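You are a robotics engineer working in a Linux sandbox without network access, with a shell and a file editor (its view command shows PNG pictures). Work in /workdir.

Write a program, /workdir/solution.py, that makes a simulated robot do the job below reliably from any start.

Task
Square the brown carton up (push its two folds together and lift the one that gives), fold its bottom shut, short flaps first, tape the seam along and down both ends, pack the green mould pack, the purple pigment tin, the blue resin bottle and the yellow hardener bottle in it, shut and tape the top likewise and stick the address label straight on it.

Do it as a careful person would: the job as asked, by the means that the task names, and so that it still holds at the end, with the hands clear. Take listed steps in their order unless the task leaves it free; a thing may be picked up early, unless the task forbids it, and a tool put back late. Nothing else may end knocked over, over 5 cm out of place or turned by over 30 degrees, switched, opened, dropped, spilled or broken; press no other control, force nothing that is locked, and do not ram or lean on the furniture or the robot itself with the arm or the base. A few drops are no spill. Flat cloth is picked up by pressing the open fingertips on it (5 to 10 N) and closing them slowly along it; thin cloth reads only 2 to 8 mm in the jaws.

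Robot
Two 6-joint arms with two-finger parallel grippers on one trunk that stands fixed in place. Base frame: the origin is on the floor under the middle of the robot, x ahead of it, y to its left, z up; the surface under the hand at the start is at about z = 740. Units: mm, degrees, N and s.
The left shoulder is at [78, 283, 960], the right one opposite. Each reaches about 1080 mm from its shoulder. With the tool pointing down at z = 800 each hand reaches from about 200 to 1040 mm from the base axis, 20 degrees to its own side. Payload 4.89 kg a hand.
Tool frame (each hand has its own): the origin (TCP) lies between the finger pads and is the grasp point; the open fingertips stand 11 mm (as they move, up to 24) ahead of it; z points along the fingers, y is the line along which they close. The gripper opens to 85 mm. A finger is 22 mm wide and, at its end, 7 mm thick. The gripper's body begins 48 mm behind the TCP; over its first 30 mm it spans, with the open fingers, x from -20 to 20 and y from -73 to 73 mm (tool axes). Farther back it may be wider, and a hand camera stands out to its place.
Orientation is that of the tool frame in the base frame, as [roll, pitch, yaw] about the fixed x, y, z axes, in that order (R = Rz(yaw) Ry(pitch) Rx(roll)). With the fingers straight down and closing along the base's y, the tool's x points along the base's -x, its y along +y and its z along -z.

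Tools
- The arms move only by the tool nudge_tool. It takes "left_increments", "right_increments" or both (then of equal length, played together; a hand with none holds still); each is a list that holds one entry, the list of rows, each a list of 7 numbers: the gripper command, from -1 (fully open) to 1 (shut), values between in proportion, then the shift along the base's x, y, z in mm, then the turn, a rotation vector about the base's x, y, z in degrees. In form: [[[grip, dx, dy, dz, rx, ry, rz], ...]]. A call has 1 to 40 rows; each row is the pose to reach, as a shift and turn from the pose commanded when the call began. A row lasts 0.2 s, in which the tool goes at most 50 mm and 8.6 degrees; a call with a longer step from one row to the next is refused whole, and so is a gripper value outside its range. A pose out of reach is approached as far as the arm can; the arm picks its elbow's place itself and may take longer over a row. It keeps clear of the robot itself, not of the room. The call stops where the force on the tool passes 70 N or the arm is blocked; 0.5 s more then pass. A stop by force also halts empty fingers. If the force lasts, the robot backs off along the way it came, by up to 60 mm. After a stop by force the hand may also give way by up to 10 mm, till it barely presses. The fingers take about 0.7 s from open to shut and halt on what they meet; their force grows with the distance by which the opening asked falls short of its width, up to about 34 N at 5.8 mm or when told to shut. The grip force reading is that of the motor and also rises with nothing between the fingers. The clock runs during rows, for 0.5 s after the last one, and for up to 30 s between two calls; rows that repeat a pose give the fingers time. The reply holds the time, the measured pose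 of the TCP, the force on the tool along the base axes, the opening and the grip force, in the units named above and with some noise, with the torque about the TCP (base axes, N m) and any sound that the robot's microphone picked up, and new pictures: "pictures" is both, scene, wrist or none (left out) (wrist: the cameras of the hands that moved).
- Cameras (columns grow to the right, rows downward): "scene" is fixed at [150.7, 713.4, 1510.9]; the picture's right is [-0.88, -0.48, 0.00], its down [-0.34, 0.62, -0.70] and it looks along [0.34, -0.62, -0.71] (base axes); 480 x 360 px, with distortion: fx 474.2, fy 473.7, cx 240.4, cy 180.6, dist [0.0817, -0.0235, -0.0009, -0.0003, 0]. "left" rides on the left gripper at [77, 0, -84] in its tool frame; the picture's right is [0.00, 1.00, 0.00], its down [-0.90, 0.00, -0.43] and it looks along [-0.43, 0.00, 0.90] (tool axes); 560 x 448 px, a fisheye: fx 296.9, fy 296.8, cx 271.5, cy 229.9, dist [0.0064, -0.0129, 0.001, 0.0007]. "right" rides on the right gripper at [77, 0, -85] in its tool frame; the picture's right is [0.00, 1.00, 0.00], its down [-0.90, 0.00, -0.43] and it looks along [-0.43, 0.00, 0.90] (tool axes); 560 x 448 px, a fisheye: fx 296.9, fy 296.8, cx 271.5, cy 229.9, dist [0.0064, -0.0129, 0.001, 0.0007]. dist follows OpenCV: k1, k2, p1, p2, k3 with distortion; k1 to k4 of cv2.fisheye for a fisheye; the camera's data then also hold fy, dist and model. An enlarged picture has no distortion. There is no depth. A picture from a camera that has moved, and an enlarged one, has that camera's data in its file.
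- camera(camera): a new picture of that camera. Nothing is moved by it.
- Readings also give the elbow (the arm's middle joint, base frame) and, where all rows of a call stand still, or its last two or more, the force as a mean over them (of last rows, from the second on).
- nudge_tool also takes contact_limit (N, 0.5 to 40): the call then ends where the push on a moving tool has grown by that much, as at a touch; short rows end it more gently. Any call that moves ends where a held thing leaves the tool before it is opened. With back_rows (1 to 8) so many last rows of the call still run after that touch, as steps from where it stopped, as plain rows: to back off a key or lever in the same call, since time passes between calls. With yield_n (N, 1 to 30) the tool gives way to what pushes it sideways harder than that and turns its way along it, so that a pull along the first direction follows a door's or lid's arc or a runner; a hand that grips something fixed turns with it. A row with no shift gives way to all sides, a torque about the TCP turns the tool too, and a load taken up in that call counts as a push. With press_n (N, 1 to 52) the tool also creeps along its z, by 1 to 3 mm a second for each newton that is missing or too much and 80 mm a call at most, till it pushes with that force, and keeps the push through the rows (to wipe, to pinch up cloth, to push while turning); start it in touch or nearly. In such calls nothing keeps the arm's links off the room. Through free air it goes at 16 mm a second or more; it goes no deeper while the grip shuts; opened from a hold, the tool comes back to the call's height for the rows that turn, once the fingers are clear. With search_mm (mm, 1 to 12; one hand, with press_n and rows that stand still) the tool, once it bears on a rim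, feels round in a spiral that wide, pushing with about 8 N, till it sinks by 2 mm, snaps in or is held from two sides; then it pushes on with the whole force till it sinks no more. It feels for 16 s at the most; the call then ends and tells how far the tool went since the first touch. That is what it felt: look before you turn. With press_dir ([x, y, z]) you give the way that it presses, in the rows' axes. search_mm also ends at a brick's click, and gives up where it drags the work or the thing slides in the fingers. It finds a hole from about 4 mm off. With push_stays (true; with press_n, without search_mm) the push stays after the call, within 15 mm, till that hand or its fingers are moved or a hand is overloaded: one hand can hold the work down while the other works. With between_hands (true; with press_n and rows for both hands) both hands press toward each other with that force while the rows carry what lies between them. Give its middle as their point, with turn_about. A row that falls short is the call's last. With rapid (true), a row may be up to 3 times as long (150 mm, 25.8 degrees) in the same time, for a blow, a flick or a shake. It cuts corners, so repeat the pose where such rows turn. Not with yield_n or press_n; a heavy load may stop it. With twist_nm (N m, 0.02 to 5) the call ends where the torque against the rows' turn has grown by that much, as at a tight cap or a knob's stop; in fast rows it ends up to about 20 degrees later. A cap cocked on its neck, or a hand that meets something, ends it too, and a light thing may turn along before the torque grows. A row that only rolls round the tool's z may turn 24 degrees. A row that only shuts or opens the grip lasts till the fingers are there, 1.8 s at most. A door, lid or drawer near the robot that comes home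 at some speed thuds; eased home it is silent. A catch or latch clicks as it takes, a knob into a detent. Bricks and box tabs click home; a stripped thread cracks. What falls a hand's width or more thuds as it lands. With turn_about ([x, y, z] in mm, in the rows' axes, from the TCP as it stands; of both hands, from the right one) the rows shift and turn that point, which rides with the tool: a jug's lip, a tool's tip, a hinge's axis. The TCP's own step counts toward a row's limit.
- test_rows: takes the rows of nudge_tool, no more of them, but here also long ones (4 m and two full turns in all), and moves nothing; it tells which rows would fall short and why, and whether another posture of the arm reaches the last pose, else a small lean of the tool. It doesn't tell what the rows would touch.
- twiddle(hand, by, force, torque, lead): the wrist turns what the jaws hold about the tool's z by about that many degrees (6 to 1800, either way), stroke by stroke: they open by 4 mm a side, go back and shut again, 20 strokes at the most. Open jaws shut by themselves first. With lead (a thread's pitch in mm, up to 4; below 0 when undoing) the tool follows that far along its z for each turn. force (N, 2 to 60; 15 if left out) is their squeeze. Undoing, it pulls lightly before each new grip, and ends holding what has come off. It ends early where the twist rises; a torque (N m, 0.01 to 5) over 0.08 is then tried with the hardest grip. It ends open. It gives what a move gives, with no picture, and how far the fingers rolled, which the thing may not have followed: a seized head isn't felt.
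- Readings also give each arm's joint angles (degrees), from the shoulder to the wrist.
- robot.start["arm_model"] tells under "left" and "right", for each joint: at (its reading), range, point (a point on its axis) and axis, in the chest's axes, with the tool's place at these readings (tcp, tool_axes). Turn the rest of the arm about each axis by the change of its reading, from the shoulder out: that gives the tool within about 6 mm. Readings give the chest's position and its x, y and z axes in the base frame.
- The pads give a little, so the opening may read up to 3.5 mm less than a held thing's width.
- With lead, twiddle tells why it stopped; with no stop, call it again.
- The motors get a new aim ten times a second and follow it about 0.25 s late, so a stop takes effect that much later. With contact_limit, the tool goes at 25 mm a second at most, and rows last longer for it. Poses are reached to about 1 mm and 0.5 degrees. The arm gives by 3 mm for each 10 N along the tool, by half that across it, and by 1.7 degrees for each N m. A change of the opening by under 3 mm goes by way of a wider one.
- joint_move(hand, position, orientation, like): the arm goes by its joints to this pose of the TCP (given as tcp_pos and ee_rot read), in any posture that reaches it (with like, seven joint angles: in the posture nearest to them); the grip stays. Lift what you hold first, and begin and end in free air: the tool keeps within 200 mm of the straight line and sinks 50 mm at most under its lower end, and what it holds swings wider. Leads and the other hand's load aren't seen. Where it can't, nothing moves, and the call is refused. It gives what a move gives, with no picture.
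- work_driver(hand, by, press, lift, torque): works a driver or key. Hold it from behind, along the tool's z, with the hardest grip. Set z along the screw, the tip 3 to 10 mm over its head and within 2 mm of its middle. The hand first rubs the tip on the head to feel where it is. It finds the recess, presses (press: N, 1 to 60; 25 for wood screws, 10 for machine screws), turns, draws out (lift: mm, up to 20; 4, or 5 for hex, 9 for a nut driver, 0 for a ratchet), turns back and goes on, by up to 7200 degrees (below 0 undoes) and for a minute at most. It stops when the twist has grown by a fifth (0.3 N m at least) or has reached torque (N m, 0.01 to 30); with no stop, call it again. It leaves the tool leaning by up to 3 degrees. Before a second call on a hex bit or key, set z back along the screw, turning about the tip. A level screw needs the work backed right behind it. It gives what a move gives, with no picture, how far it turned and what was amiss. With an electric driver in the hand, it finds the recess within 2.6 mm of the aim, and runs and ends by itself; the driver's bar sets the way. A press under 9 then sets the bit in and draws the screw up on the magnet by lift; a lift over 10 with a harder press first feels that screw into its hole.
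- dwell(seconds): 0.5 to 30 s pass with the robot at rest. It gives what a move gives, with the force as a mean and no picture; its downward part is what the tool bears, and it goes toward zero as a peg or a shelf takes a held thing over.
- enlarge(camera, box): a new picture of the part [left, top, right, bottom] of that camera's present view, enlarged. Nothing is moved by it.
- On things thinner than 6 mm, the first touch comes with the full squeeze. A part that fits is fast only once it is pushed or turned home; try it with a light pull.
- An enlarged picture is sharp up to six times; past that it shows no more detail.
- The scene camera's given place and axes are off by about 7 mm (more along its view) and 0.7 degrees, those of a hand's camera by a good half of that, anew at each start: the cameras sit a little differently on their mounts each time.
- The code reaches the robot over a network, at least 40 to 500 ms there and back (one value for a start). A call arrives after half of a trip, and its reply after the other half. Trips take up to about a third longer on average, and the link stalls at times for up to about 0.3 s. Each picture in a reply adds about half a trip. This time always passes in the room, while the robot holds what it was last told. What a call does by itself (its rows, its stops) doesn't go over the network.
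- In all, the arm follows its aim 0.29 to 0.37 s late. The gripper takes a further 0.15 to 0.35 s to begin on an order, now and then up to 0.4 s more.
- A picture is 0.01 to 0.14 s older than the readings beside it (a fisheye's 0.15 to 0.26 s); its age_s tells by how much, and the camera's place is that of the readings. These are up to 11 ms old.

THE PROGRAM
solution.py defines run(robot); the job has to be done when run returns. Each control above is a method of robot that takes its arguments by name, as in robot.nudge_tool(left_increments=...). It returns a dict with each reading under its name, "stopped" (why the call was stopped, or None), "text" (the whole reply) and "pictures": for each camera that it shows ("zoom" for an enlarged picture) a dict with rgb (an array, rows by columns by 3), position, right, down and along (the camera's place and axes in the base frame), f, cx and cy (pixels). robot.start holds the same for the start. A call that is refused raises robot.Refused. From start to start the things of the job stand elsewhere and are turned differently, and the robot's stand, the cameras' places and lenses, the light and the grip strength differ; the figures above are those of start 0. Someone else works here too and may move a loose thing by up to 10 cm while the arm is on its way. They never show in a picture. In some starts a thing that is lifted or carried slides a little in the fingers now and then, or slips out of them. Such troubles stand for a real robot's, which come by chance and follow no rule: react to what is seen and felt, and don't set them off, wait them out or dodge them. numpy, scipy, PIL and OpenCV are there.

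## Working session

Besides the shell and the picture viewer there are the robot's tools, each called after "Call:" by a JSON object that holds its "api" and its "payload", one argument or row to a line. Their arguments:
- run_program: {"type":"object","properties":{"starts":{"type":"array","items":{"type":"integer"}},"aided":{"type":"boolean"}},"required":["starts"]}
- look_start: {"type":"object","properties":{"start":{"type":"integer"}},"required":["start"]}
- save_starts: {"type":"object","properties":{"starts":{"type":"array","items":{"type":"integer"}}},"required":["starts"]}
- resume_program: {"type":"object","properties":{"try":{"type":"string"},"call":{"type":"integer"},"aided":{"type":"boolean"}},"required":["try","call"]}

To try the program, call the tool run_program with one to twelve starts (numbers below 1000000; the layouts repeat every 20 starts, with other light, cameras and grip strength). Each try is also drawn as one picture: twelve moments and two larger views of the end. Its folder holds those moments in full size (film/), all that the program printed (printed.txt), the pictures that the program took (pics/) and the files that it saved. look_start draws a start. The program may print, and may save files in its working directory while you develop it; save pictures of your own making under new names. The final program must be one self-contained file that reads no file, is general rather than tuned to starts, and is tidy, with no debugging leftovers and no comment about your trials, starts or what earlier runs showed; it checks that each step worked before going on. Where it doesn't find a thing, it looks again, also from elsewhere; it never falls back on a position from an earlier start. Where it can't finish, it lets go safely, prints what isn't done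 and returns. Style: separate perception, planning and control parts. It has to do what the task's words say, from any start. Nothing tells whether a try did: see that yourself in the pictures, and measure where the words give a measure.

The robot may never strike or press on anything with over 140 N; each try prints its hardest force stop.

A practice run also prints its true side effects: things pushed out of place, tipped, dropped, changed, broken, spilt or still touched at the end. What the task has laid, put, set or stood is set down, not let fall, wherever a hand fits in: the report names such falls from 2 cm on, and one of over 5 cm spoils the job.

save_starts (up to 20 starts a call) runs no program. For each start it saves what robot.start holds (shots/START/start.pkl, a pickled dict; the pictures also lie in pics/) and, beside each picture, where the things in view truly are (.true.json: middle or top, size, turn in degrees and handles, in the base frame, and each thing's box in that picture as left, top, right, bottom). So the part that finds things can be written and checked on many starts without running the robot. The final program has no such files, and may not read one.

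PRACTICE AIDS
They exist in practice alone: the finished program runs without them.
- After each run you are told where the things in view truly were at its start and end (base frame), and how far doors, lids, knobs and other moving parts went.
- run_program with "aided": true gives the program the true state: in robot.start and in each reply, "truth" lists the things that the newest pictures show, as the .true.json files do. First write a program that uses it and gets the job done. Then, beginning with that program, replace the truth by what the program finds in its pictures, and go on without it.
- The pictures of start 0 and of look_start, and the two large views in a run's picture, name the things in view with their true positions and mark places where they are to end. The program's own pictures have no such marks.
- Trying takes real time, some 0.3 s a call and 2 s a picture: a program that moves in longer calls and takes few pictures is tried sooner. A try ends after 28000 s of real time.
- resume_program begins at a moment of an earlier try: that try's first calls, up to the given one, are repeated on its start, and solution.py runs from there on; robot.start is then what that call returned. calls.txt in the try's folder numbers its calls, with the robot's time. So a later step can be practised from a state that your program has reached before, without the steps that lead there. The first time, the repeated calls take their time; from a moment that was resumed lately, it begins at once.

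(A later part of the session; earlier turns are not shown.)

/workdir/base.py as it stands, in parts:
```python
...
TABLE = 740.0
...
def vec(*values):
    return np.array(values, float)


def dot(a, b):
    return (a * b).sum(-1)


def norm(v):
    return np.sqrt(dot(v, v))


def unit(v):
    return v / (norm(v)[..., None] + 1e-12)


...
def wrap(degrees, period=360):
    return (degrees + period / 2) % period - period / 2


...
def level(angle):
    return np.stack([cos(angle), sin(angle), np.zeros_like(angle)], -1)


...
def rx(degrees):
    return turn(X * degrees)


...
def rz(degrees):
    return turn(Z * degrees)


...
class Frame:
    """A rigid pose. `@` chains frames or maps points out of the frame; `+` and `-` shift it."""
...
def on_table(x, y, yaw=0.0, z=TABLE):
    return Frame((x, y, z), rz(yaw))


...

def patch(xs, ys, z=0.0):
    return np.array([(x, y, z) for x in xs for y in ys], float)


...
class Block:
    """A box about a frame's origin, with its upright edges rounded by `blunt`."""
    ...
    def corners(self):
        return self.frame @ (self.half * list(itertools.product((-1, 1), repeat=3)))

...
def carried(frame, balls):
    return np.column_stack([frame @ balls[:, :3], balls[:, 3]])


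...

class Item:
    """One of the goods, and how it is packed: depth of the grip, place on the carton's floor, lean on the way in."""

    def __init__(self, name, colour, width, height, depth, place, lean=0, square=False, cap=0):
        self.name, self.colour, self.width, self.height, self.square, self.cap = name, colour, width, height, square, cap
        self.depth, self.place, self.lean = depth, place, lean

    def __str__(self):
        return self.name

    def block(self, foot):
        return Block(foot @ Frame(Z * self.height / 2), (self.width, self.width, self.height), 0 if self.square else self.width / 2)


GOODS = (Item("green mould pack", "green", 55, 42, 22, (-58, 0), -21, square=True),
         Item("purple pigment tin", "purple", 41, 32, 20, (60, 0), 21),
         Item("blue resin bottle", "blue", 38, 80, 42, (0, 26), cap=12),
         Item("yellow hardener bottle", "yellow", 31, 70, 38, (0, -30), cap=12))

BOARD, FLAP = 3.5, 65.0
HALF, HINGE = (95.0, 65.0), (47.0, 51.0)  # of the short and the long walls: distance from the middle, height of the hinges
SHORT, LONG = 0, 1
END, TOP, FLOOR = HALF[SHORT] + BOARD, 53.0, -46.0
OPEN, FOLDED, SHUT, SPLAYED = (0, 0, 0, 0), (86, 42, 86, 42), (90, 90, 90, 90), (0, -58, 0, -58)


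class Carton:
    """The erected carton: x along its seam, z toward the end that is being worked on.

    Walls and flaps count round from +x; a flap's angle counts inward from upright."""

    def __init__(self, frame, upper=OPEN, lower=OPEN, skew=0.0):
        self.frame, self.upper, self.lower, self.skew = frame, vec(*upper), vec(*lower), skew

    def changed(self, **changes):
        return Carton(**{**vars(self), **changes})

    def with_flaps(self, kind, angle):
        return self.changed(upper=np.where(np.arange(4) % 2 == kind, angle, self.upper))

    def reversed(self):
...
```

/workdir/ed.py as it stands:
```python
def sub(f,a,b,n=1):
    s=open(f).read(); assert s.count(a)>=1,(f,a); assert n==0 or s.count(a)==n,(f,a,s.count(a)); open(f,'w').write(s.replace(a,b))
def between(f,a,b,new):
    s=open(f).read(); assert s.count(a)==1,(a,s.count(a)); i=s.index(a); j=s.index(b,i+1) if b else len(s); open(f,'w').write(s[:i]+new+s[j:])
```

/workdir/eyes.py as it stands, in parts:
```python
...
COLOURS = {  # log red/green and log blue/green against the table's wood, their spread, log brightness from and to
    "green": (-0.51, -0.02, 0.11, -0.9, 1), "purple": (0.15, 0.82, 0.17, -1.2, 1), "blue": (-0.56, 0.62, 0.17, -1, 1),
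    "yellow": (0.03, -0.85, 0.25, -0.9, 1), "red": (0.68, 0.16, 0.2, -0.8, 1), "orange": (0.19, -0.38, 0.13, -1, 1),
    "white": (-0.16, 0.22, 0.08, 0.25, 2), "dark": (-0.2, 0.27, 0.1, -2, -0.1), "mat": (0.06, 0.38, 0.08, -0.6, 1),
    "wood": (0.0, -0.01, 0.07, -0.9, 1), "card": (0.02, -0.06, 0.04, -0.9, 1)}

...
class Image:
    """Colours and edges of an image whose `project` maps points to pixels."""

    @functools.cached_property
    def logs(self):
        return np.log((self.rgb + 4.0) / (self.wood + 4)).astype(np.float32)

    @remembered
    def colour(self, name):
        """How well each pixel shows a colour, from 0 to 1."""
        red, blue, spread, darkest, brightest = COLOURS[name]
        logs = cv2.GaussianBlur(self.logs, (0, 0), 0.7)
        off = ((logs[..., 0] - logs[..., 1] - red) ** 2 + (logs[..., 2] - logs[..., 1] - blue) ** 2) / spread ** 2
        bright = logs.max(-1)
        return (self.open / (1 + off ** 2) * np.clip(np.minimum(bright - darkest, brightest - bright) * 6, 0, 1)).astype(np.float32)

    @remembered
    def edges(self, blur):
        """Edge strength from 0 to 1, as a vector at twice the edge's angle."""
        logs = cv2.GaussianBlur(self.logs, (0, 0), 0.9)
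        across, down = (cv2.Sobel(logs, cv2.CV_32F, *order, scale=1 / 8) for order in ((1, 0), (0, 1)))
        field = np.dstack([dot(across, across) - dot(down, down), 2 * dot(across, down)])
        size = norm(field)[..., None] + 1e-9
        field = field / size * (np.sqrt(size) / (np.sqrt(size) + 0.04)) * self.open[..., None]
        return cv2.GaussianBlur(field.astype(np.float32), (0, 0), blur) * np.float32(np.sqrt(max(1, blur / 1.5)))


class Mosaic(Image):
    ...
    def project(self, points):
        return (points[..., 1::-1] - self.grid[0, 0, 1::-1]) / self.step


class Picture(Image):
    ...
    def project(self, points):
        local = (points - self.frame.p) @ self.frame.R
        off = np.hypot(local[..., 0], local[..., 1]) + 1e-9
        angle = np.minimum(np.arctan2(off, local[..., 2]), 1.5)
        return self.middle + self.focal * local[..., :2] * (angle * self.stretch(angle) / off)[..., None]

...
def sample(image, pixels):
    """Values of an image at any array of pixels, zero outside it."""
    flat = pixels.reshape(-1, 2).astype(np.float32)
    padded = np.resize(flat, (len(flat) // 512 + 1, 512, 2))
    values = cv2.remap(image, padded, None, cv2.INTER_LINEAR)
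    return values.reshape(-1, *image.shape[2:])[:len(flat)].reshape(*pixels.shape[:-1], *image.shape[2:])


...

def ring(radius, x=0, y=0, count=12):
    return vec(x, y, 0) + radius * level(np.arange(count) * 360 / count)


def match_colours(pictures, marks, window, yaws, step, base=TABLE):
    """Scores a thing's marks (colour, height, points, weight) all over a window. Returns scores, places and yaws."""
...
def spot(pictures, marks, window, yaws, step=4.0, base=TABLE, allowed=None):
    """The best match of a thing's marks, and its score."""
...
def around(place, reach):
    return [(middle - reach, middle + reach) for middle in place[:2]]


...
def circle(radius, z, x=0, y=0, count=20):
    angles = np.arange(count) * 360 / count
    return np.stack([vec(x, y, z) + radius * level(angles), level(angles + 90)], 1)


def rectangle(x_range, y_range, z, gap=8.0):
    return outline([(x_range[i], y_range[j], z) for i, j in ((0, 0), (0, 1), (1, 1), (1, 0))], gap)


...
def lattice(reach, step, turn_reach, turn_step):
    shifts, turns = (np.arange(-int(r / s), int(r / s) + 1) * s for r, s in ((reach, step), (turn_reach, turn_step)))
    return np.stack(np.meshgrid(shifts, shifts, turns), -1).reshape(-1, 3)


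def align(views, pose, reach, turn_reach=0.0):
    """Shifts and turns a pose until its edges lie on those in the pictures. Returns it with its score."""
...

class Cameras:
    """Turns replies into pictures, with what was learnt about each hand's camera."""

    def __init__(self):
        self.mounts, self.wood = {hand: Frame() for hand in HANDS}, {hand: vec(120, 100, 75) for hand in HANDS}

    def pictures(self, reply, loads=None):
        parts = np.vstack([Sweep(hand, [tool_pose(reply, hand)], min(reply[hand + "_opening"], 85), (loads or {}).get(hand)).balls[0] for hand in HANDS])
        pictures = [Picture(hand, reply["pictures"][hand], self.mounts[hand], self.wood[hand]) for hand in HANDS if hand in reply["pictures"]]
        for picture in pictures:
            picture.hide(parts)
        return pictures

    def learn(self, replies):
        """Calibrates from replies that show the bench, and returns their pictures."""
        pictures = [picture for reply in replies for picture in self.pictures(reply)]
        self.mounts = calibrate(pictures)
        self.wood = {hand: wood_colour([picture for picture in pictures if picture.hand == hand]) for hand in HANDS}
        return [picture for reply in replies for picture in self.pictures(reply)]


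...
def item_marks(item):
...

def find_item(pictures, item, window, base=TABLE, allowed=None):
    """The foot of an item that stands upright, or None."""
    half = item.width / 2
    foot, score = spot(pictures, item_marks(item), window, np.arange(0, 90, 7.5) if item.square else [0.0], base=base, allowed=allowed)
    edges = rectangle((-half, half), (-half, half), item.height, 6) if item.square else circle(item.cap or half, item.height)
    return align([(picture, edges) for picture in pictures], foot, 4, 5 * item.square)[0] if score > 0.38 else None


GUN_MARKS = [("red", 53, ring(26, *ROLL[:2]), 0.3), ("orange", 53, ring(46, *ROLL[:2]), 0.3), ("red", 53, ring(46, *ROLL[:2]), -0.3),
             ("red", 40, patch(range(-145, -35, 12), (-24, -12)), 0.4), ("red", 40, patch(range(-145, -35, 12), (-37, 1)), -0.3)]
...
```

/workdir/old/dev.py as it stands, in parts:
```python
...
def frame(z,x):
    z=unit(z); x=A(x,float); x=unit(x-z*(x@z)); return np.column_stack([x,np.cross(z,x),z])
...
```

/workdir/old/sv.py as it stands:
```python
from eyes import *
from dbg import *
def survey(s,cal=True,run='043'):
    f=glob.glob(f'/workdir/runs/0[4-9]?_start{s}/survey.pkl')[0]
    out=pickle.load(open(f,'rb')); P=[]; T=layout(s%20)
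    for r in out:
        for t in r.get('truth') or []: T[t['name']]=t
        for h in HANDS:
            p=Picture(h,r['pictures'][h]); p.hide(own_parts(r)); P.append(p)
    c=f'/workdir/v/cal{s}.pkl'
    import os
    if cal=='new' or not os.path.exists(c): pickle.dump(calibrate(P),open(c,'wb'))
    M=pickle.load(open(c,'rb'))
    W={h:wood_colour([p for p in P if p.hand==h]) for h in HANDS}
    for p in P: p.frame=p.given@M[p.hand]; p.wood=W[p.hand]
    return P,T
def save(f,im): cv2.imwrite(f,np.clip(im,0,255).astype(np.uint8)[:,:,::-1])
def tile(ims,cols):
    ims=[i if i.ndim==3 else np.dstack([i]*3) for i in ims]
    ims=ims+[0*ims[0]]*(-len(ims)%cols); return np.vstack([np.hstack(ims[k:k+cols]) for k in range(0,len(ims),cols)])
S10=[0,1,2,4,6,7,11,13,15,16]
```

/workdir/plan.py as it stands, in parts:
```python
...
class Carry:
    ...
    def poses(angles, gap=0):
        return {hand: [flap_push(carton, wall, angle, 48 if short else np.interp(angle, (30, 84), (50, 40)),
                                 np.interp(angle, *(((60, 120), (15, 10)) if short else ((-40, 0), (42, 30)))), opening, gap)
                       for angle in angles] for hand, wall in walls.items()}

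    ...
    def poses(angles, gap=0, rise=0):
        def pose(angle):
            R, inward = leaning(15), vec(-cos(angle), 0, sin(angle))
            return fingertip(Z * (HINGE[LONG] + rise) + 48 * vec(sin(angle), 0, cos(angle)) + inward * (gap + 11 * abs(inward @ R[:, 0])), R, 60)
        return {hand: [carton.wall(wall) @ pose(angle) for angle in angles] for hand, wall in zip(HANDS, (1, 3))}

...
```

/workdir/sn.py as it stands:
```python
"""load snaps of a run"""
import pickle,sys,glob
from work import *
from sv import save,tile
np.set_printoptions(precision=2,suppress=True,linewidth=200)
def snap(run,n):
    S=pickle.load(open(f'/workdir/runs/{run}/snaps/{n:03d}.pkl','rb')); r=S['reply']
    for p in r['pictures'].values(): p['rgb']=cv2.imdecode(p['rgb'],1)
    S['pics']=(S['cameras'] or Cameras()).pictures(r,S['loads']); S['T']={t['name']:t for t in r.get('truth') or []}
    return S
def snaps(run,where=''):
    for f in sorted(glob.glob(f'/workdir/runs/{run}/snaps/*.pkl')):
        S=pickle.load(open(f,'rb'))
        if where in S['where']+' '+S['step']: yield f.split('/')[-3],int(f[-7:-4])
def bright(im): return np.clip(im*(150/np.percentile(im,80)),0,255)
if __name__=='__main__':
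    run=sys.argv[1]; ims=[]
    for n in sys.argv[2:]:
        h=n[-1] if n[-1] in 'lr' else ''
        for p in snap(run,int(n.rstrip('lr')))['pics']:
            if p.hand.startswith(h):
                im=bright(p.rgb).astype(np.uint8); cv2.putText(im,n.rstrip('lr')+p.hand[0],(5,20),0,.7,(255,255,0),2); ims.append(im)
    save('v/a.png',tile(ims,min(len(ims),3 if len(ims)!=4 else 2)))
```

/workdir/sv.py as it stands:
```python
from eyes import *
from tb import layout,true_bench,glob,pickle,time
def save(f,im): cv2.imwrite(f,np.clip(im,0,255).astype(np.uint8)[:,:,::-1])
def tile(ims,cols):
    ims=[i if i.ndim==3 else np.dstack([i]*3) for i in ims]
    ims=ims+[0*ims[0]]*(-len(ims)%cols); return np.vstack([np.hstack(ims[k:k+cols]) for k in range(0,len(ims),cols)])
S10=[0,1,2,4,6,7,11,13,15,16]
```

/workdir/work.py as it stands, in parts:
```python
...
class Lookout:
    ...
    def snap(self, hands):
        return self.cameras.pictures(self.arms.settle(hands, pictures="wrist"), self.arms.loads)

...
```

View /workdir/v/a.png

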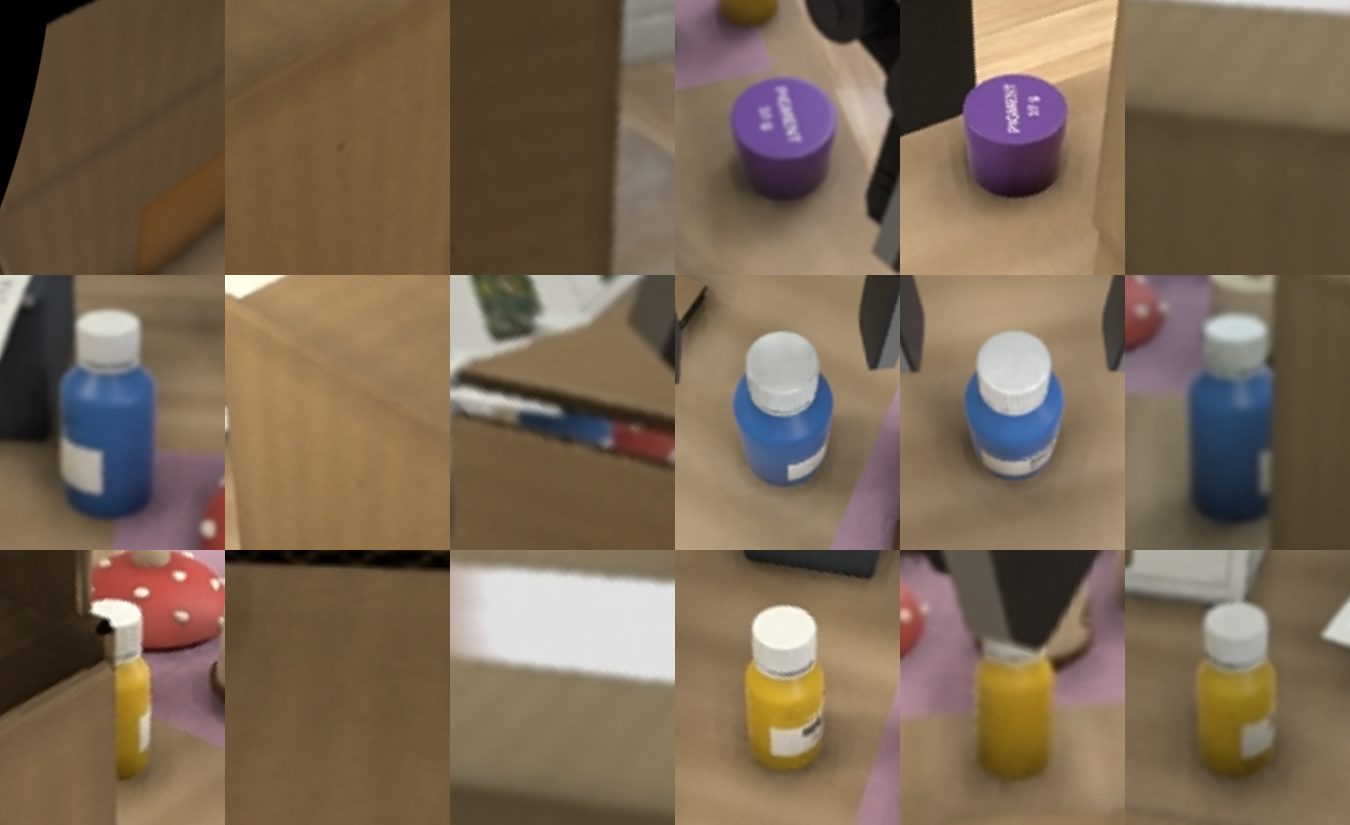

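```bash
cd /workdir && cp base.py eyes.py plan.py work.py dev.py old/ && cat > e1.py <<'E'
from ed import *
between('base.py','class Item:','BOARD, FLAP','''class Item:
    """One of the goods. Its frame lies under its foot, with z along it.

    It is held `depth` below its top with the fingers tilted, and may lean on its way to its place on the carton's floor."""

    def __init__(self, name, colour, width, height, depth, tilt, place, lean=0, square=False, cap=0):
        self.name, self.colour, self.width, self.height, self.square, self.cap = name, colour, width, height, square, cap
        self.depth, self.tilt, self.place, self.lean = depth, tilt, place, lean

    def __str__(self):
        return self.name

    def middle(self, foot):
        return foot @ (Z * self.height / 2)

    def block(self, foot):
        return Block(Frame(self.middle(foot), foot.R), (self.width, self.width, self.height), 0 if self.square else self.width / 2)

    def balls(self, foot):
        if self.square:
            return self.block(foot).balls()
        ends = min(self.width, self.height) / 2
        return carried(foot, np.array([(0, 0, z, self.width / 2) for z in np.linspace(ends, self.height - ends, 3)]))

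    def lying(self, x, y, yaw, base=TABLE):
        """Its frame as it lies on its side with its middle over a point."""
        return Frame((x, y, base + self.width / 2), rz(yaw) @ rx(-90)) @ Frame(-Z * self.height / 2)


def stands(foot):
    return foot.R[2, 2] > 0.9


# The tall goods stand where the short flaps pass them as they are creased.
GOODS = (Item("green mould pack", "green", 55, 42, 21, 17, (0, -37), square=True),
         Item("purple pigment tin", "purple", 41, 32, 19, 8, (-60, 12), lean=-21),
         Item("blue resin bottle", "blue", 38, 80, 40, 12, (-11, 45), cap=12),
         Item("yellow hardener bottle", "yellow", 31, 70, 35, 5, (14, 11), cap=12))

''')
sub('base.py','''def patch(xs''','''def ring(radius, x=0, y=0, count=12):
    return vec(x, y, 0) + radius * level(np.arange(count) * 360 / count)


def patch(xs''')
sub('eyes.py','''def ring(radius, x=0, y=0, count=12):
    return vec(x, y, 0) + radius * level(np.arange(count) * 360 / count)


''','')
sub('eyes.py','''class Cameras:''','''def contour(pixels, count=36):
    """Evenly spaced pixels round the convex hull of some."""
    hull = cv2.convexHull(pixels.astype(np.float32))[:, 0]
    hull = np.vstack([hull, hull[:1]])
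    marks = np.concatenate([[0], np.cumsum(norm(np.diff(hull, axis=0)))])
    return np.stack([np.interp(np.linspace(0, marks[-1], count, endpoint=False), marks, axis) for axis in hull.T], -1)


def match_silhouettes(pictures, parts, pose, shifts, depths):
    """For shifts of a pose, how much more of their colours its convex parts (colour, points, weight) show inside their outlines than outside."""
    scores = np.zeros(len(shifts))
    for colour, points, weight in parts:
        points, total, count = pose @ points, 0, 8.0
        for picture in pictures:
            rim, middle = contour(picture.project(points)), points.mean(0)
            slides = (picture.project(middle + shifts) - picture.project(middle))[:, None, None]
            inner, outer = (rim + sign * vec(*depths)[:, None, None] * (rim - rim.mean(0)) + slides for sign in (-1, 1))
            shown = sample(picture.open, inner) * sample(picture.open, outer)
            contrast = shown * (sample(picture.colour(colour), inner) - sample(picture.colour(colour), outer))
            total, count = total + contrast.mean(1).sum(1), count + shown.mean(1).sum(1)
        scores += weight * total / count
    return scores


def fit_silhouettes(pictures, parts, poses, reach, step, depths):
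    """The best of some poses, each shifted by up to `reach`, and its score."""
    shifts = lattice(reach, step, 0, 1)
    scores = np.array([match_silhouettes(pictures, parts, pose, shifts, depths) for pose in poses])
    pose, shift = np.unravel_index(scores.argmax(), scores.shape)
    return poses[pose] + shifts[shift], float(scores.max())


class Cameras:''')
between('eyes.py','def find_item(','GUN_MARKS =','''def item_parts(item):
    half = item.width / 2
    if item.square:
        return [(item.colour, item.block(Frame()).corners(), 1.0)]
    body = [(half, 0), (half, item.height - 28), (item.cap, item.height - 19)] if item.cap else [(half, 0), (half, item.height)]
    parts = [(item.colour, body, 0.7), ("white", [(item.cap, item.height - 15), (item.cap, item.height)], 0.3)] if item.cap else [(item.colour, body, 1.0)]
    return [(colour, np.vstack([ring(radius, count=20) + z * Z for radius, z in profile]), weight) for colour, profile, weight in parts]


def fit_item(pictures, item, feet):
    """The pose near one of some rough ones in which an item's outline fits best, and its score."""
    parts = item_parts(item)
    foot, score = fit_silhouettes(pictures, parts, feet, 21, 3, (0.15, 0.4))
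    for step in (1.5, 0.5):
        middle, turns = item.middle(foot), np.arange(-3, 4) * 1.7 * step if len(feet) > 1 else [0]
        feet = [Frame(middle, rz(yaw)) @ (foot - middle) for yaw in turns]
        foot, score = fit_silhouettes(pictures, parts, feet, 3 * step, step, (0.05, 0.12, 0.3))
    return foot, score


def fit_standing(pictures, item, place, base):
    half = item.width / 2
    foot, score = fit_item(pictures, item, [on_table(*place[:2], yaw, base) for yaw in range(0, 90 if item.square else 1, 10)])
    edges = rectangle((-half, half), (-half, half), item.height, 6) if item.square else circle(item.cap or half, item.height)
    return align([(picture, edges) for picture in pictures], foot, 2, 2 * item.square)[0], score


def fit_lying(pictures, item, place, base):
    return fit_item(pictures, item, [item.lying(*place[:2], yaw, base) for yaw in range(0, 360 if item.cap else 180, 12)])


def find_item(pictures, item, window, base=TABLE, allowed=None):
    """The foot of an item that stands upright, or None."""
    rough, score = spot(pictures, item_marks(item), window, np.arange(0, 90, 7.5) if item.square else [0.0], base=base, allowed=allowed)
    return fit_standing(pictures, item, rough.p, base)[0] if score > 0.38 else None


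''')
E
python3 e1.py && cat > t2.py <<'E'
from sn import *
import time
for run,n in snaps('045_start*'):
    S=snap(run,n)
    if not any(k in S['where'] for k in('grasp','approach')) or 'pack' not in S['step'] and 'park' not in S['where']: continue
    for item in GOODS:
        t=S['T'].get(item.name)
        if not t or t['centre'][2]>790: continue
        q=vec(*t['centre']); 
        if min(norm((q-p.frame.p)[:2]) for p in S['pics'])>110: continue
        t0=time.time(); rough,s0=spot(S['pics'],item_marks(item),around(q,120),np.arange(0,90,7.5) if item.square else [0.]); t1=time.time()
        f1,s1=fit_item(S['pics'],item,[on_table(*rough.p[:2],yaw) for yaw in range(0, 90 if item.square else 1, 10)])
        f,s=fit_standing(S['pics'],item,rough.p,TABLE); t2=time.time(); fl,sl=fit_lying(S['pics'],item,rough.p,TABLE)
        print(run[4:],n,item.colour,'d%.0f'%norm(q-S['pics'][0].frame.p),'rough',(rough.p-q)[:2],'%.2f'%s0,'sil',(f1.p-q)[:2],'%.2f'%s,'edge',(f.p-q)[:2],'%.1f %.1f'%(wrap(f1.yaw-t['yaw'],90),wrap(f.yaw-t['yaw'],90)) if item.square else '','lying %.2f'%sl,'t %.1f %.1f %.1f'%(t1-t0,(t2-t1)/2,time.time()-t2))
E
OMP_NUM_THREADS=1 python3 t2.py
```

```text
start16 180 green d250 rough [0. 0.] 0.70 sil [0. 0.] 0.63 edge [1.03 1.11] 0.6 0.1 lying 0.46 t 0.1 0.1 0.1
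start16 180 blue d236 rough [ 1. -1.] 0.73 sil [1.5 0. ] 0.35 edge [ 1.  -0.5]  lying 0.24 t 0.0 0.0 0.2
start16 182 green d167 rough [0. 1.] 0.66 sil [1.  0.5] 0.64 edge [1.27 0.92] 0.8 0.8 lying 0.55 t 0.1 0.1 0.1
start16 182 blue d159 rough [-1. -8.] 0.27 sil [ 5. 14.] 0.29 edge [0.75 9.75]  lying 0.33 t 0.0 0.0 0.2
start16 194 purple d246 rough [-2. -1.] 0.55 sil [0.  0.5] 0.45 edge [0.   0.25]  lying 0.40 t 0.0 0.0 0.1
start16 196 purple d166 rough [-3. -1.] 0.59 sil [-0.5  0. ] 0.49 edge [-0.5  0. ]  lying 0.44 t 0.0 0.0 0.1
start16 208 blue d250 rough [-2. -1.] 0.72 sil [1.5 0.5] 0.36 edge [ 0.75 -0.25]  lying 0.16 t 0.1 0.0 0.2
start16 210 blue d167 rough [ 0. -1.] 0.77 sil [0. 0.] 0.37 edge [ 0.25 -0.25]  lying 0.21 t 0.1 0.0 0.2
start16 222 yellow d249 rough [-2. -3.] 0.65 sil [1.5 0.5] 0.29 edge [ 0.25 -0.5 ]  lying 0.15 t 0.1 0.0 0.1
start16 224 yellow d167 rough [-4. -3.] 0.77 sil [ 1.  -0.5] 0.32 edge [ 0.25 -1.  ]  lying 0.18 t 0.1 0.0 0.1
start2 205 green d255 rough [1. 1.] 0.74 sil [1. 1.] 0.54 edge [-0.02  0.84] -0.1 -0.1 lying 0.56 t 0.1 0.1 0.1
start2 207 green d174 rough [0. 1.] 0.69 sil [1.  0.5] 0.58 edge [0.27 0.81] 0.1 0.1 lying 0.52 t 0.1 0.1 0.1
start2 219 purple d256 rough [-2.  0.] 0.53 sil [0. 0.] 0.45 edge [-0.25  0.  ]  lying 0.41 t 0.0 0.0 0.0
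start2 221 purple d170 rough [-1. -4.] 0.67 sil [ 1. -1.] 0.48 edge [-0.25  0.25]  lying 0.48 t 0.0 0.0 0.0
start2 233 blue d258 rough [2. 2.] 0.75 sil [0.5 1. ] 0.35 edge [0.75 2.25]  lying 0.16 t 0.1 0.0 0.1
start2 235 blue d173 rough [0. 3.] 0.74 sil [1.  1.5] 0.34 edge [1.25 1.75]  lying 0.16 t 0.1 0.0 0.2
start2 247 yellow d252 rough [-2.  0.] 0.60 sil [2.  2.5] 0.31 edge [-0.75  1.  ]  lying 0.17 t 0.1 0.0 0.2
start2 249 yellow d174 rough [-4.  0.] 0.53 sil [2. 3.] 0.27 edge [-0.5  1. ]  lying 0.17 t 0.1 0.0 0.2
start3 201 green d252 rough [-1.  0.] 0.76 sil [-1.  1.] 0.67 edge [-1.5   0.76] 0.2 0.2 lying 0.51 t 0.1 0.1 0.1
start3 203 green d167 rough [-2. -3.] 0.74 sil [-1.5  1. ] 0.74 edge [-1.5   0.75] 0.2 0.2 lying 0.59 t 0.0 0.0 0.0
```

```bash
cd /workdir && cat > t3.py <<'E'
from sn import *
ims=[];ms=[];ts=[]
for run,n,k in (('2',205,0),('16',194,1),('2',221,1),('16',210,2),('2',249,3),('2',259,0),('2',259,1),('2',259,3)):
    S=snap('045_start'+run,n); item=GOODS[k]; q=vec(*S['T'][item.name]['centre']); p=S['pics'][0]
    z=unit(q-p.frame.p); r=unit(np.cross(z,Y)); u=np.cross(z,r)
    g=p.project(q+np.arange(-50,50,.5)[:,None,None]*u+np.arange(-50,50,.5)[None,:,None]*r)
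    ims.append(sample(bright(p.rgb).astype(np.float32),g)); ms.append(255*sample(p.colour(item.colour),g))
    L=cv2.GaussianBlur(p.logs,(0,0),.7); c=np.dstack([L[...,0]-L[...,1],L[...,2]-L[...,1]]); d=vec(*COLOURS[item.colour][:2])
    ts.append(160*sample((c@d/(d@d)).astype(np.float32),g))
save('v/a.png',tile(ims+ms+ts,8))
E
OMP_NUM_THREADS=1 python3 t3.py
```

```text
(no output)
```

View /workdir/v/a.png

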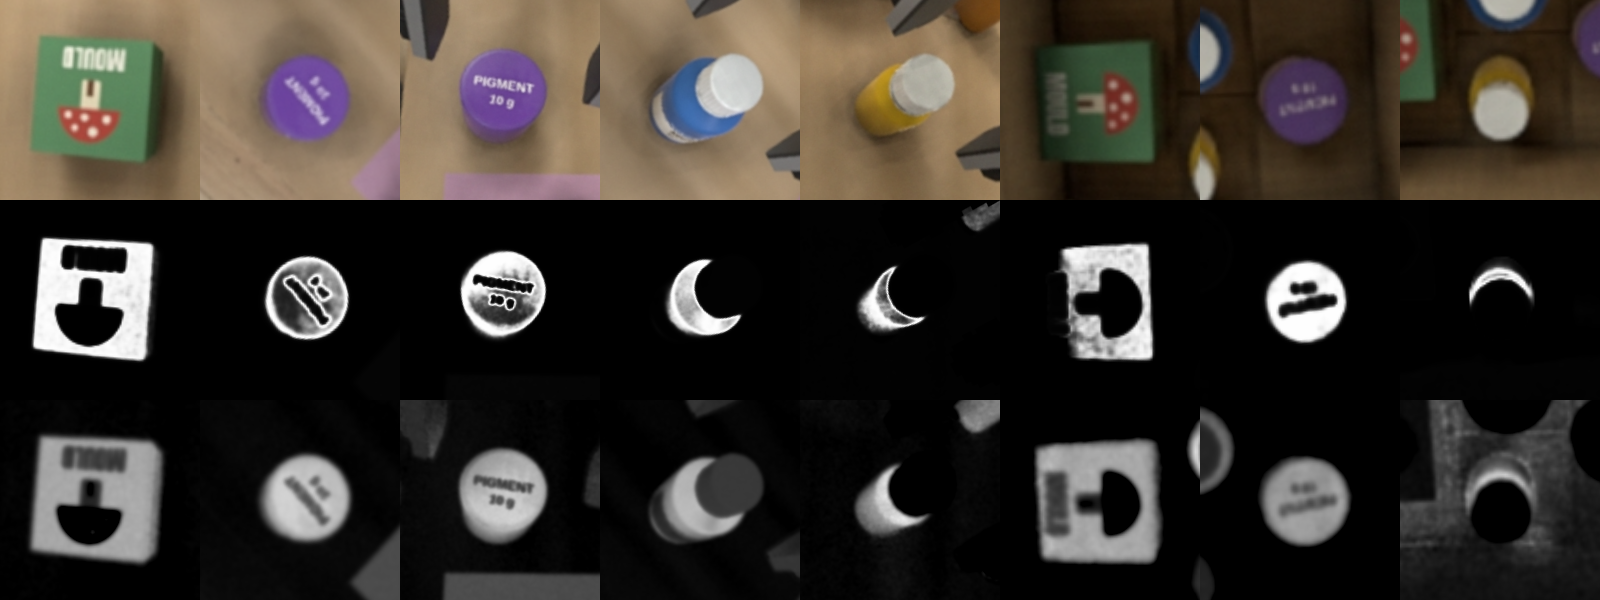

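```bash
cd /workdir && cat > e1.py <<'E'
from ed import *
sub('eyes.py','''    "wood": (0.0''','''    "cap": (-0.16, 0.22, 0.14, -0.5, 2), "wood": (0.0''')
sub('eyes.py','''    @remembered
    def edges(''','''    @remembered
    def tint(self, name):
        """As `colour`, but the strong colours also count in deep shade."""
        hue, logs = vec(*COLOURS[name][:2]), cv2.GaussianBlur(self.logs, (0, 0), 0.7)
        if norm(hue) < 0.4:
            return self.colour(name)
        along, across = np.moveaxis((logs[..., ::2] - logs[..., 1:2]) @ np.array([hue, hue[::-1] * (1, -1)]).T / dot(hue, hue), -1, 0)
        return (np.clip((along - 0.42) / 0.3, 0, 1) * np.clip(3 - 6 * np.abs(across) / np.maximum(along, 0.7), 0, 1)).astype(np.float32)

    @remembered
    def edges(''')
sub('eyes.py','sample(picture.colour(colour), inner) - sample(picture.colour(colour), outer)','sample(picture.tint(colour), inner) - sample(picture.tint(colour), outer)')
sub('eyes.py','("white", [(item.cap, item.height - 15)','("cap", [(item.cap, item.height - 15)')
E
python3 e1.py; sed -i "s/if not any(k in S\['where'\].*/if n<18: continue/" t2.py;  OMP_NUM_THREADS=1 python3 t2.py | cut -d' ' -f1-99 | sed 's/ t [0-9. ]*$//; s/  */ /g; s/\[ /[/g' | head -70
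```

```text
start1 26 green d250 rough [-8. 1.] 0.61 sil [-1. 2.] 0.77 edge [-1.23 1.91] -0.2 -0.2 lying 0.57
start1 26 purple d249 rough [2. 4.] 0.62 sil [0. 1.5] 0.69 edge [-0.25 2.25] lying 0.55
start1 28 green d268 rough [0. 1.] 0.70 sil [-1. 1.5] 0.73 edge [-0.45 1.44] -0.2 0.4 lying 0.51
start1 28 blue d246 rough [-2. 0.] 0.71 sil [-1. 1.5] 0.50 edge [-1.5 1.25] lying 0.25
start1 30 green d193 rough [3. -1.] 0.74 sil [-1.5 1. ] 0.71 edge [-0.23 1.17] -1.9 -0.3 lying 0.57
start1 30 blue d173 rough [-3. 1.] 0.76 sil [-1. 1.5] 0.52 edge [-2. 0.75] lying 0.24
start1 39 blue d250 rough [-2. 1.] 0.71 sil [-0.5 1.5] 0.49 edge [-1.25 1.25] lying 0.25
start1 41 green d248 rough [-1. 3.] 0.60 sil [-1. 1.5] 0.77 edge [-1.23 1.41] -0.2 -0.2 lying 0.57
start1 41 purple d249 rough [3. 3.] 0.68 sil [0. 1.] 0.67 edge [-0.25 2. ] lying 0.55
start1 43 green d169 rough [-12. -2.] 0.74 sil [-0.5 2. ] 0.77 edge [-1.2 1.73] -0.2 -0.2 lying 0.62
start1 43 purple d165 rough [3. 3.] 0.69 sil [0. 2.] 0.66 edge [0.25 2.75] lying 0.57
start1 52 green d250 rough [-8. 1.] 0.61 sil [-0.5 2. ] 0.77 edge [-0.88 1.59] -0.2 -0.2 lying 0.56
start1 52 purple d252 rough [2. 3.] 0.85 sil [0.5 1.5] 0.67 edge [0. 2.] lying 0.57
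start1 63 green d521 rough [1. 5.] 0.53 sil [-1. 1.5] 0.66 edge [-0.94 2.06] -1.0 0.0 lying 0.54
start1 63 purple d614 rough [18. 27.] 0.53 sil [4.5 3. ] 0.30 edge [0.25 -1.25] lying 0.38
start1 65 green d249 rough [-8. 1.] 0.61 sil [-1. 1.5] 0.77 edge [-1.23 1.41] -1.0 -0.5 lying 0.57
start1 65 purple d251 rough [2. 3.] 0.88 sil [0. 1.5] 0.67 edge [0.25 2. ] lying 0.57
start1 67 green d169 rough [-12. -1.] 0.74 sil [0. 1.5] 0.77 edge [-1.11 1.63] -1.0 -0.5 lying 0.60
start1 67 purple d168 rough [4. 3.] 0.56 sil [-2. 0.5] 0.52 edge [-1. 2.] lying 0.45
start1 72 green d520 rough [0. 2.] 0.56 sil [-1. 1.5] 0.72 edge [-1.14 0.81] 0.4 0.4 lying 0.53
start1 72 purple d614 rough [4. 2.] 0.53 sil [-0.5 1.5] 0.55 edge [0.5 0.5] lying 0.46
start16 61 blue d552 rough [1. 3.] 0.68 sil [1. 1.] 0.47 edge [1. 1.25] lying 0.17
start16 65 blue d416 rough [-63. -90.] 0.11 sil [-75. -114.5] 0.06 edge [-74.5 -110.25] lying 0.03
start16 67 blue d417 rough [-62. -91.] 0.11 sil [-74.5 -115. ] 0.06 edge [-74.25 -110.75] lying 0.03
start16 73 purple d584 rough [118. 31.] 0.01 sil [145. 43.] 0.02 edge [147.75 41. ] lying 0.03
start16 94 green d457 rough [-4. 0.] 0.46 sil [-1.5 3.5] 0.55 edge [-4.19 2.59] 0.6 2.1 lying 0.51
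start16 94 blue d462 rough [48. 31.] 0.06 sil [74.5 39. ] 0.03 edge [70.25 34.75] lying 0.01
start16 146 blue d315 rough [1. 1.] 0.38 sil [0.5 1.5] 0.24 edge [0.5 2.25] lying 0.11
start16 160 purple d507 rough [123. 46.] 0.01 sil [147.5 44.5] 0.03 edge [144.5 47.25] lying 0.03
start16 180 green d250 rough [0. 0.] 0.70 sil [1. 1.] 0.76 edge [1. 1.] 0.6 0.6 lying 0.58
start16 180 blue d236 rough [1. -1.] 0.73 sil [1.5 0.5] 0.45 edge [1. -0.5] lying 0.32
start16 182 green d167 rough [0. 1.] 0.66 sil [1. 0.5] 0.77 edge [1.27 0.92] 1.4 0.9 lying 0.56
start16 182 blue d159 rough [-1. -8.] 0.27 sil [3.5 11. ] 0.34 edge [-0.75 6.75] lying 0.39
start16 192 green d314 rough [0. -1.] 0.64 sil [-3. -2.] 0.65 edge [-1. -0.75] -1.0 0.5 lying 0.48
start16 194 purple d246 rough [-2. -1.] 0.55 sil [1. 0.5] 0.69 edge [0. 0.25] lying 0.60
start16 196 purple d166 rough [-3. -1.] 0.59 sil [0. 0.] 0.65 edge [-0.5 0. ] lying 0.61
start16 201 green d302 rough [-1. -4.] 0.67 sil [0. -2.5] 0.69 edge [0.72 -1.48] 0.7 0.2 lying 0.59
start16 206 green d299 rough [0. -4.] 0.66 sil [0. -2.5] 0.69 edge [0.47 -1.49] 0.7 0.2 lying 0.58
start16 206 purple d309 rough [0. -1.] 0.80 sil [4.5 -2.5] 0.69 edge [2. -1.25] lying 0.61
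start16 208 blue d250 rough [-2. -1.] 0.72 sil [1.5 0.5] 0.46 edge [0.75 -0.25] lying 0.25
start16 210 blue d167 rough [0. -1.] 0.77 sil [0.5 0. ] 0.46 edge [0.25 -0.25] lying 0.26
start16 215 green d333 rough [2. 0.] 0.55 sil [-1.5 -9.5] 0.63 edge [-1.21 -5.21] -1.0 -4.5 lying 0.61
start16 215 purple d338 rough [1. -2.] 0.84 sil [3. -2.] 0.64 edge [1. -1.5] lying 0.60
start16 220 green d331 rough [2. 0.] 0.65 sil [-1.5 -3. ] 0.62 edge [-0.29 -1.71] 0.7 0.2 lying 0.66
start16 220 purple d335 rough [1. -2.] 0.85 sil [2.5 -2. ] 0.60 edge [1.25 -1.5 ] lying 0.61
start16 220 blue d305 rough [2. 0.] 0.72 sil [1. -2.] 0.41 edge [1.25 -0.25] lying 0.17
start16 222 yellow d249 rough [-2. -3.] 0.65 sil [1.5 0.5] 0.34 edge [0.25 -0.5 ] lying 0.15
start16 224 yellow d167 rough [-4. -3.] 0.77 sil [0.5 -0.5] 0.38 edge [0.25 -1. ] lying 0.20
start16 229 green d315 rough [-1. -2.] 0.66 sil [-2. -1.5] 0.73 edge [-0.52 -0.71] 0.7 0.7 lying 0.54
start16 229 purple d320 rough [0. 1.] 0.84 sil [3. -1.5] 0.72 edge [0.75 -0.5 ] lying 0.61
start16 229 blue d292 rough [1. 2.] 0.58 sil [1. 0.] 0.61 edge [1.25 0. ] lying 0.17
start16 234 green d318 rough [-1. -1.] 0.68 sil [-1.5 -0.5] 0.73 edge [0.01 -0.29] 0.3 -0.2 lying 0.54
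start16 234 purple d322 rough [0. 1.] 0.84 sil [2.5 -1. ] 0.73 edge [0.75 -0.25] lying 0.61
start16 234 blue d295 rough [1. 2.] 0.56 sil [1. 0.] 0.60 edge [1.25 0. ] lying 0.20
start16 234 yellow d307 rough [1. 3.] 0.59 sil [0.5 -1.5] 0.27 edge [0.75 -0.25] lying 0.15
start16 240 green d165 rough [39. 8.] 0.10 sil [65.5 -16. ] 0.06 edge [66.88 -12.15] 20.6 23.7 lying 0.10
start16 240 purple d247 rough [-39. 7.] 0.08 sil [-58.5 7.5] 0.09 edge [-61.75 11.75] lying 0.12
start16 242 green d165 rough [38. 9.] 0.11 sil [64. -12.5] 0.04 edge [63.77 -12.61] 25.5 21.5 lying 0.10
start16 242 purple d247 rough [-38. 8.] 0.05 sil [-59.5 -2. ] 0.06 edge [-60. -4.] lying 0.08
start16 255 green d285 rough [-2. 31.] 0.00 sil [-19.5 5. ] 0.02 edge [-21.67 4.94] -30.0 -33.6 lying 0.02
start16 255 purple d343 rough [6. 2.] 0.33 sil [13. 2.] 0.19 edge [8.75 0.75] lying 0.24
start16 259 green d165 rough [-85. -29.] 0.00 sil [-112. -56.] 0.00 edge [-108.71 -56.09] -6.2 -3.7 lying 0.00
start16 259 purple d247 rough [-37. -5.] 0.08 sil [-56. 3.] 0.09 edge [-52.75 5.25] lying 0.15
start16 261 green d165 rough [-98. -72.] 0.00 sil [-125. -99.] 0.00 edge [-127.18 -95.57] -6.2 -4.7 lying 0.00
start16 261 purple d247 rough [-37. -5.] 0.08 sil [-57. -10.5] 0.10 edge [-60.75 -12. ] lying 0.15
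start16 274 green d286 rough [10. 34.] 0.00 sil [17.5 40. ] 0.01 edge [15.05 45.29] -18.4 -13.8 lying 0.01
start16 274 purple d345 rough [6. 0.] 0.30 sil [21. 1.] 0.20 edge [19.25 -3.25] lying 0.23
start16 278 green d164 rough [-85. -28.] 0.00 sil [-112. -55.] 0.00 edge [-115.39 -52.64] -6.2 -2.7 lying 0.00
start16 278 purple d245 rough [-34. 4.] 0.07 sil [-52.5 -9.5] 0.10 edge [-48.25 -8.5 ] lying 0.24
start16 280 green d163 rough [-85. -28.] 0.00 sil [-112. -55.] 0.00 edge [-115.21 -53.15] -6.2 -1.6 lying 0.00
```

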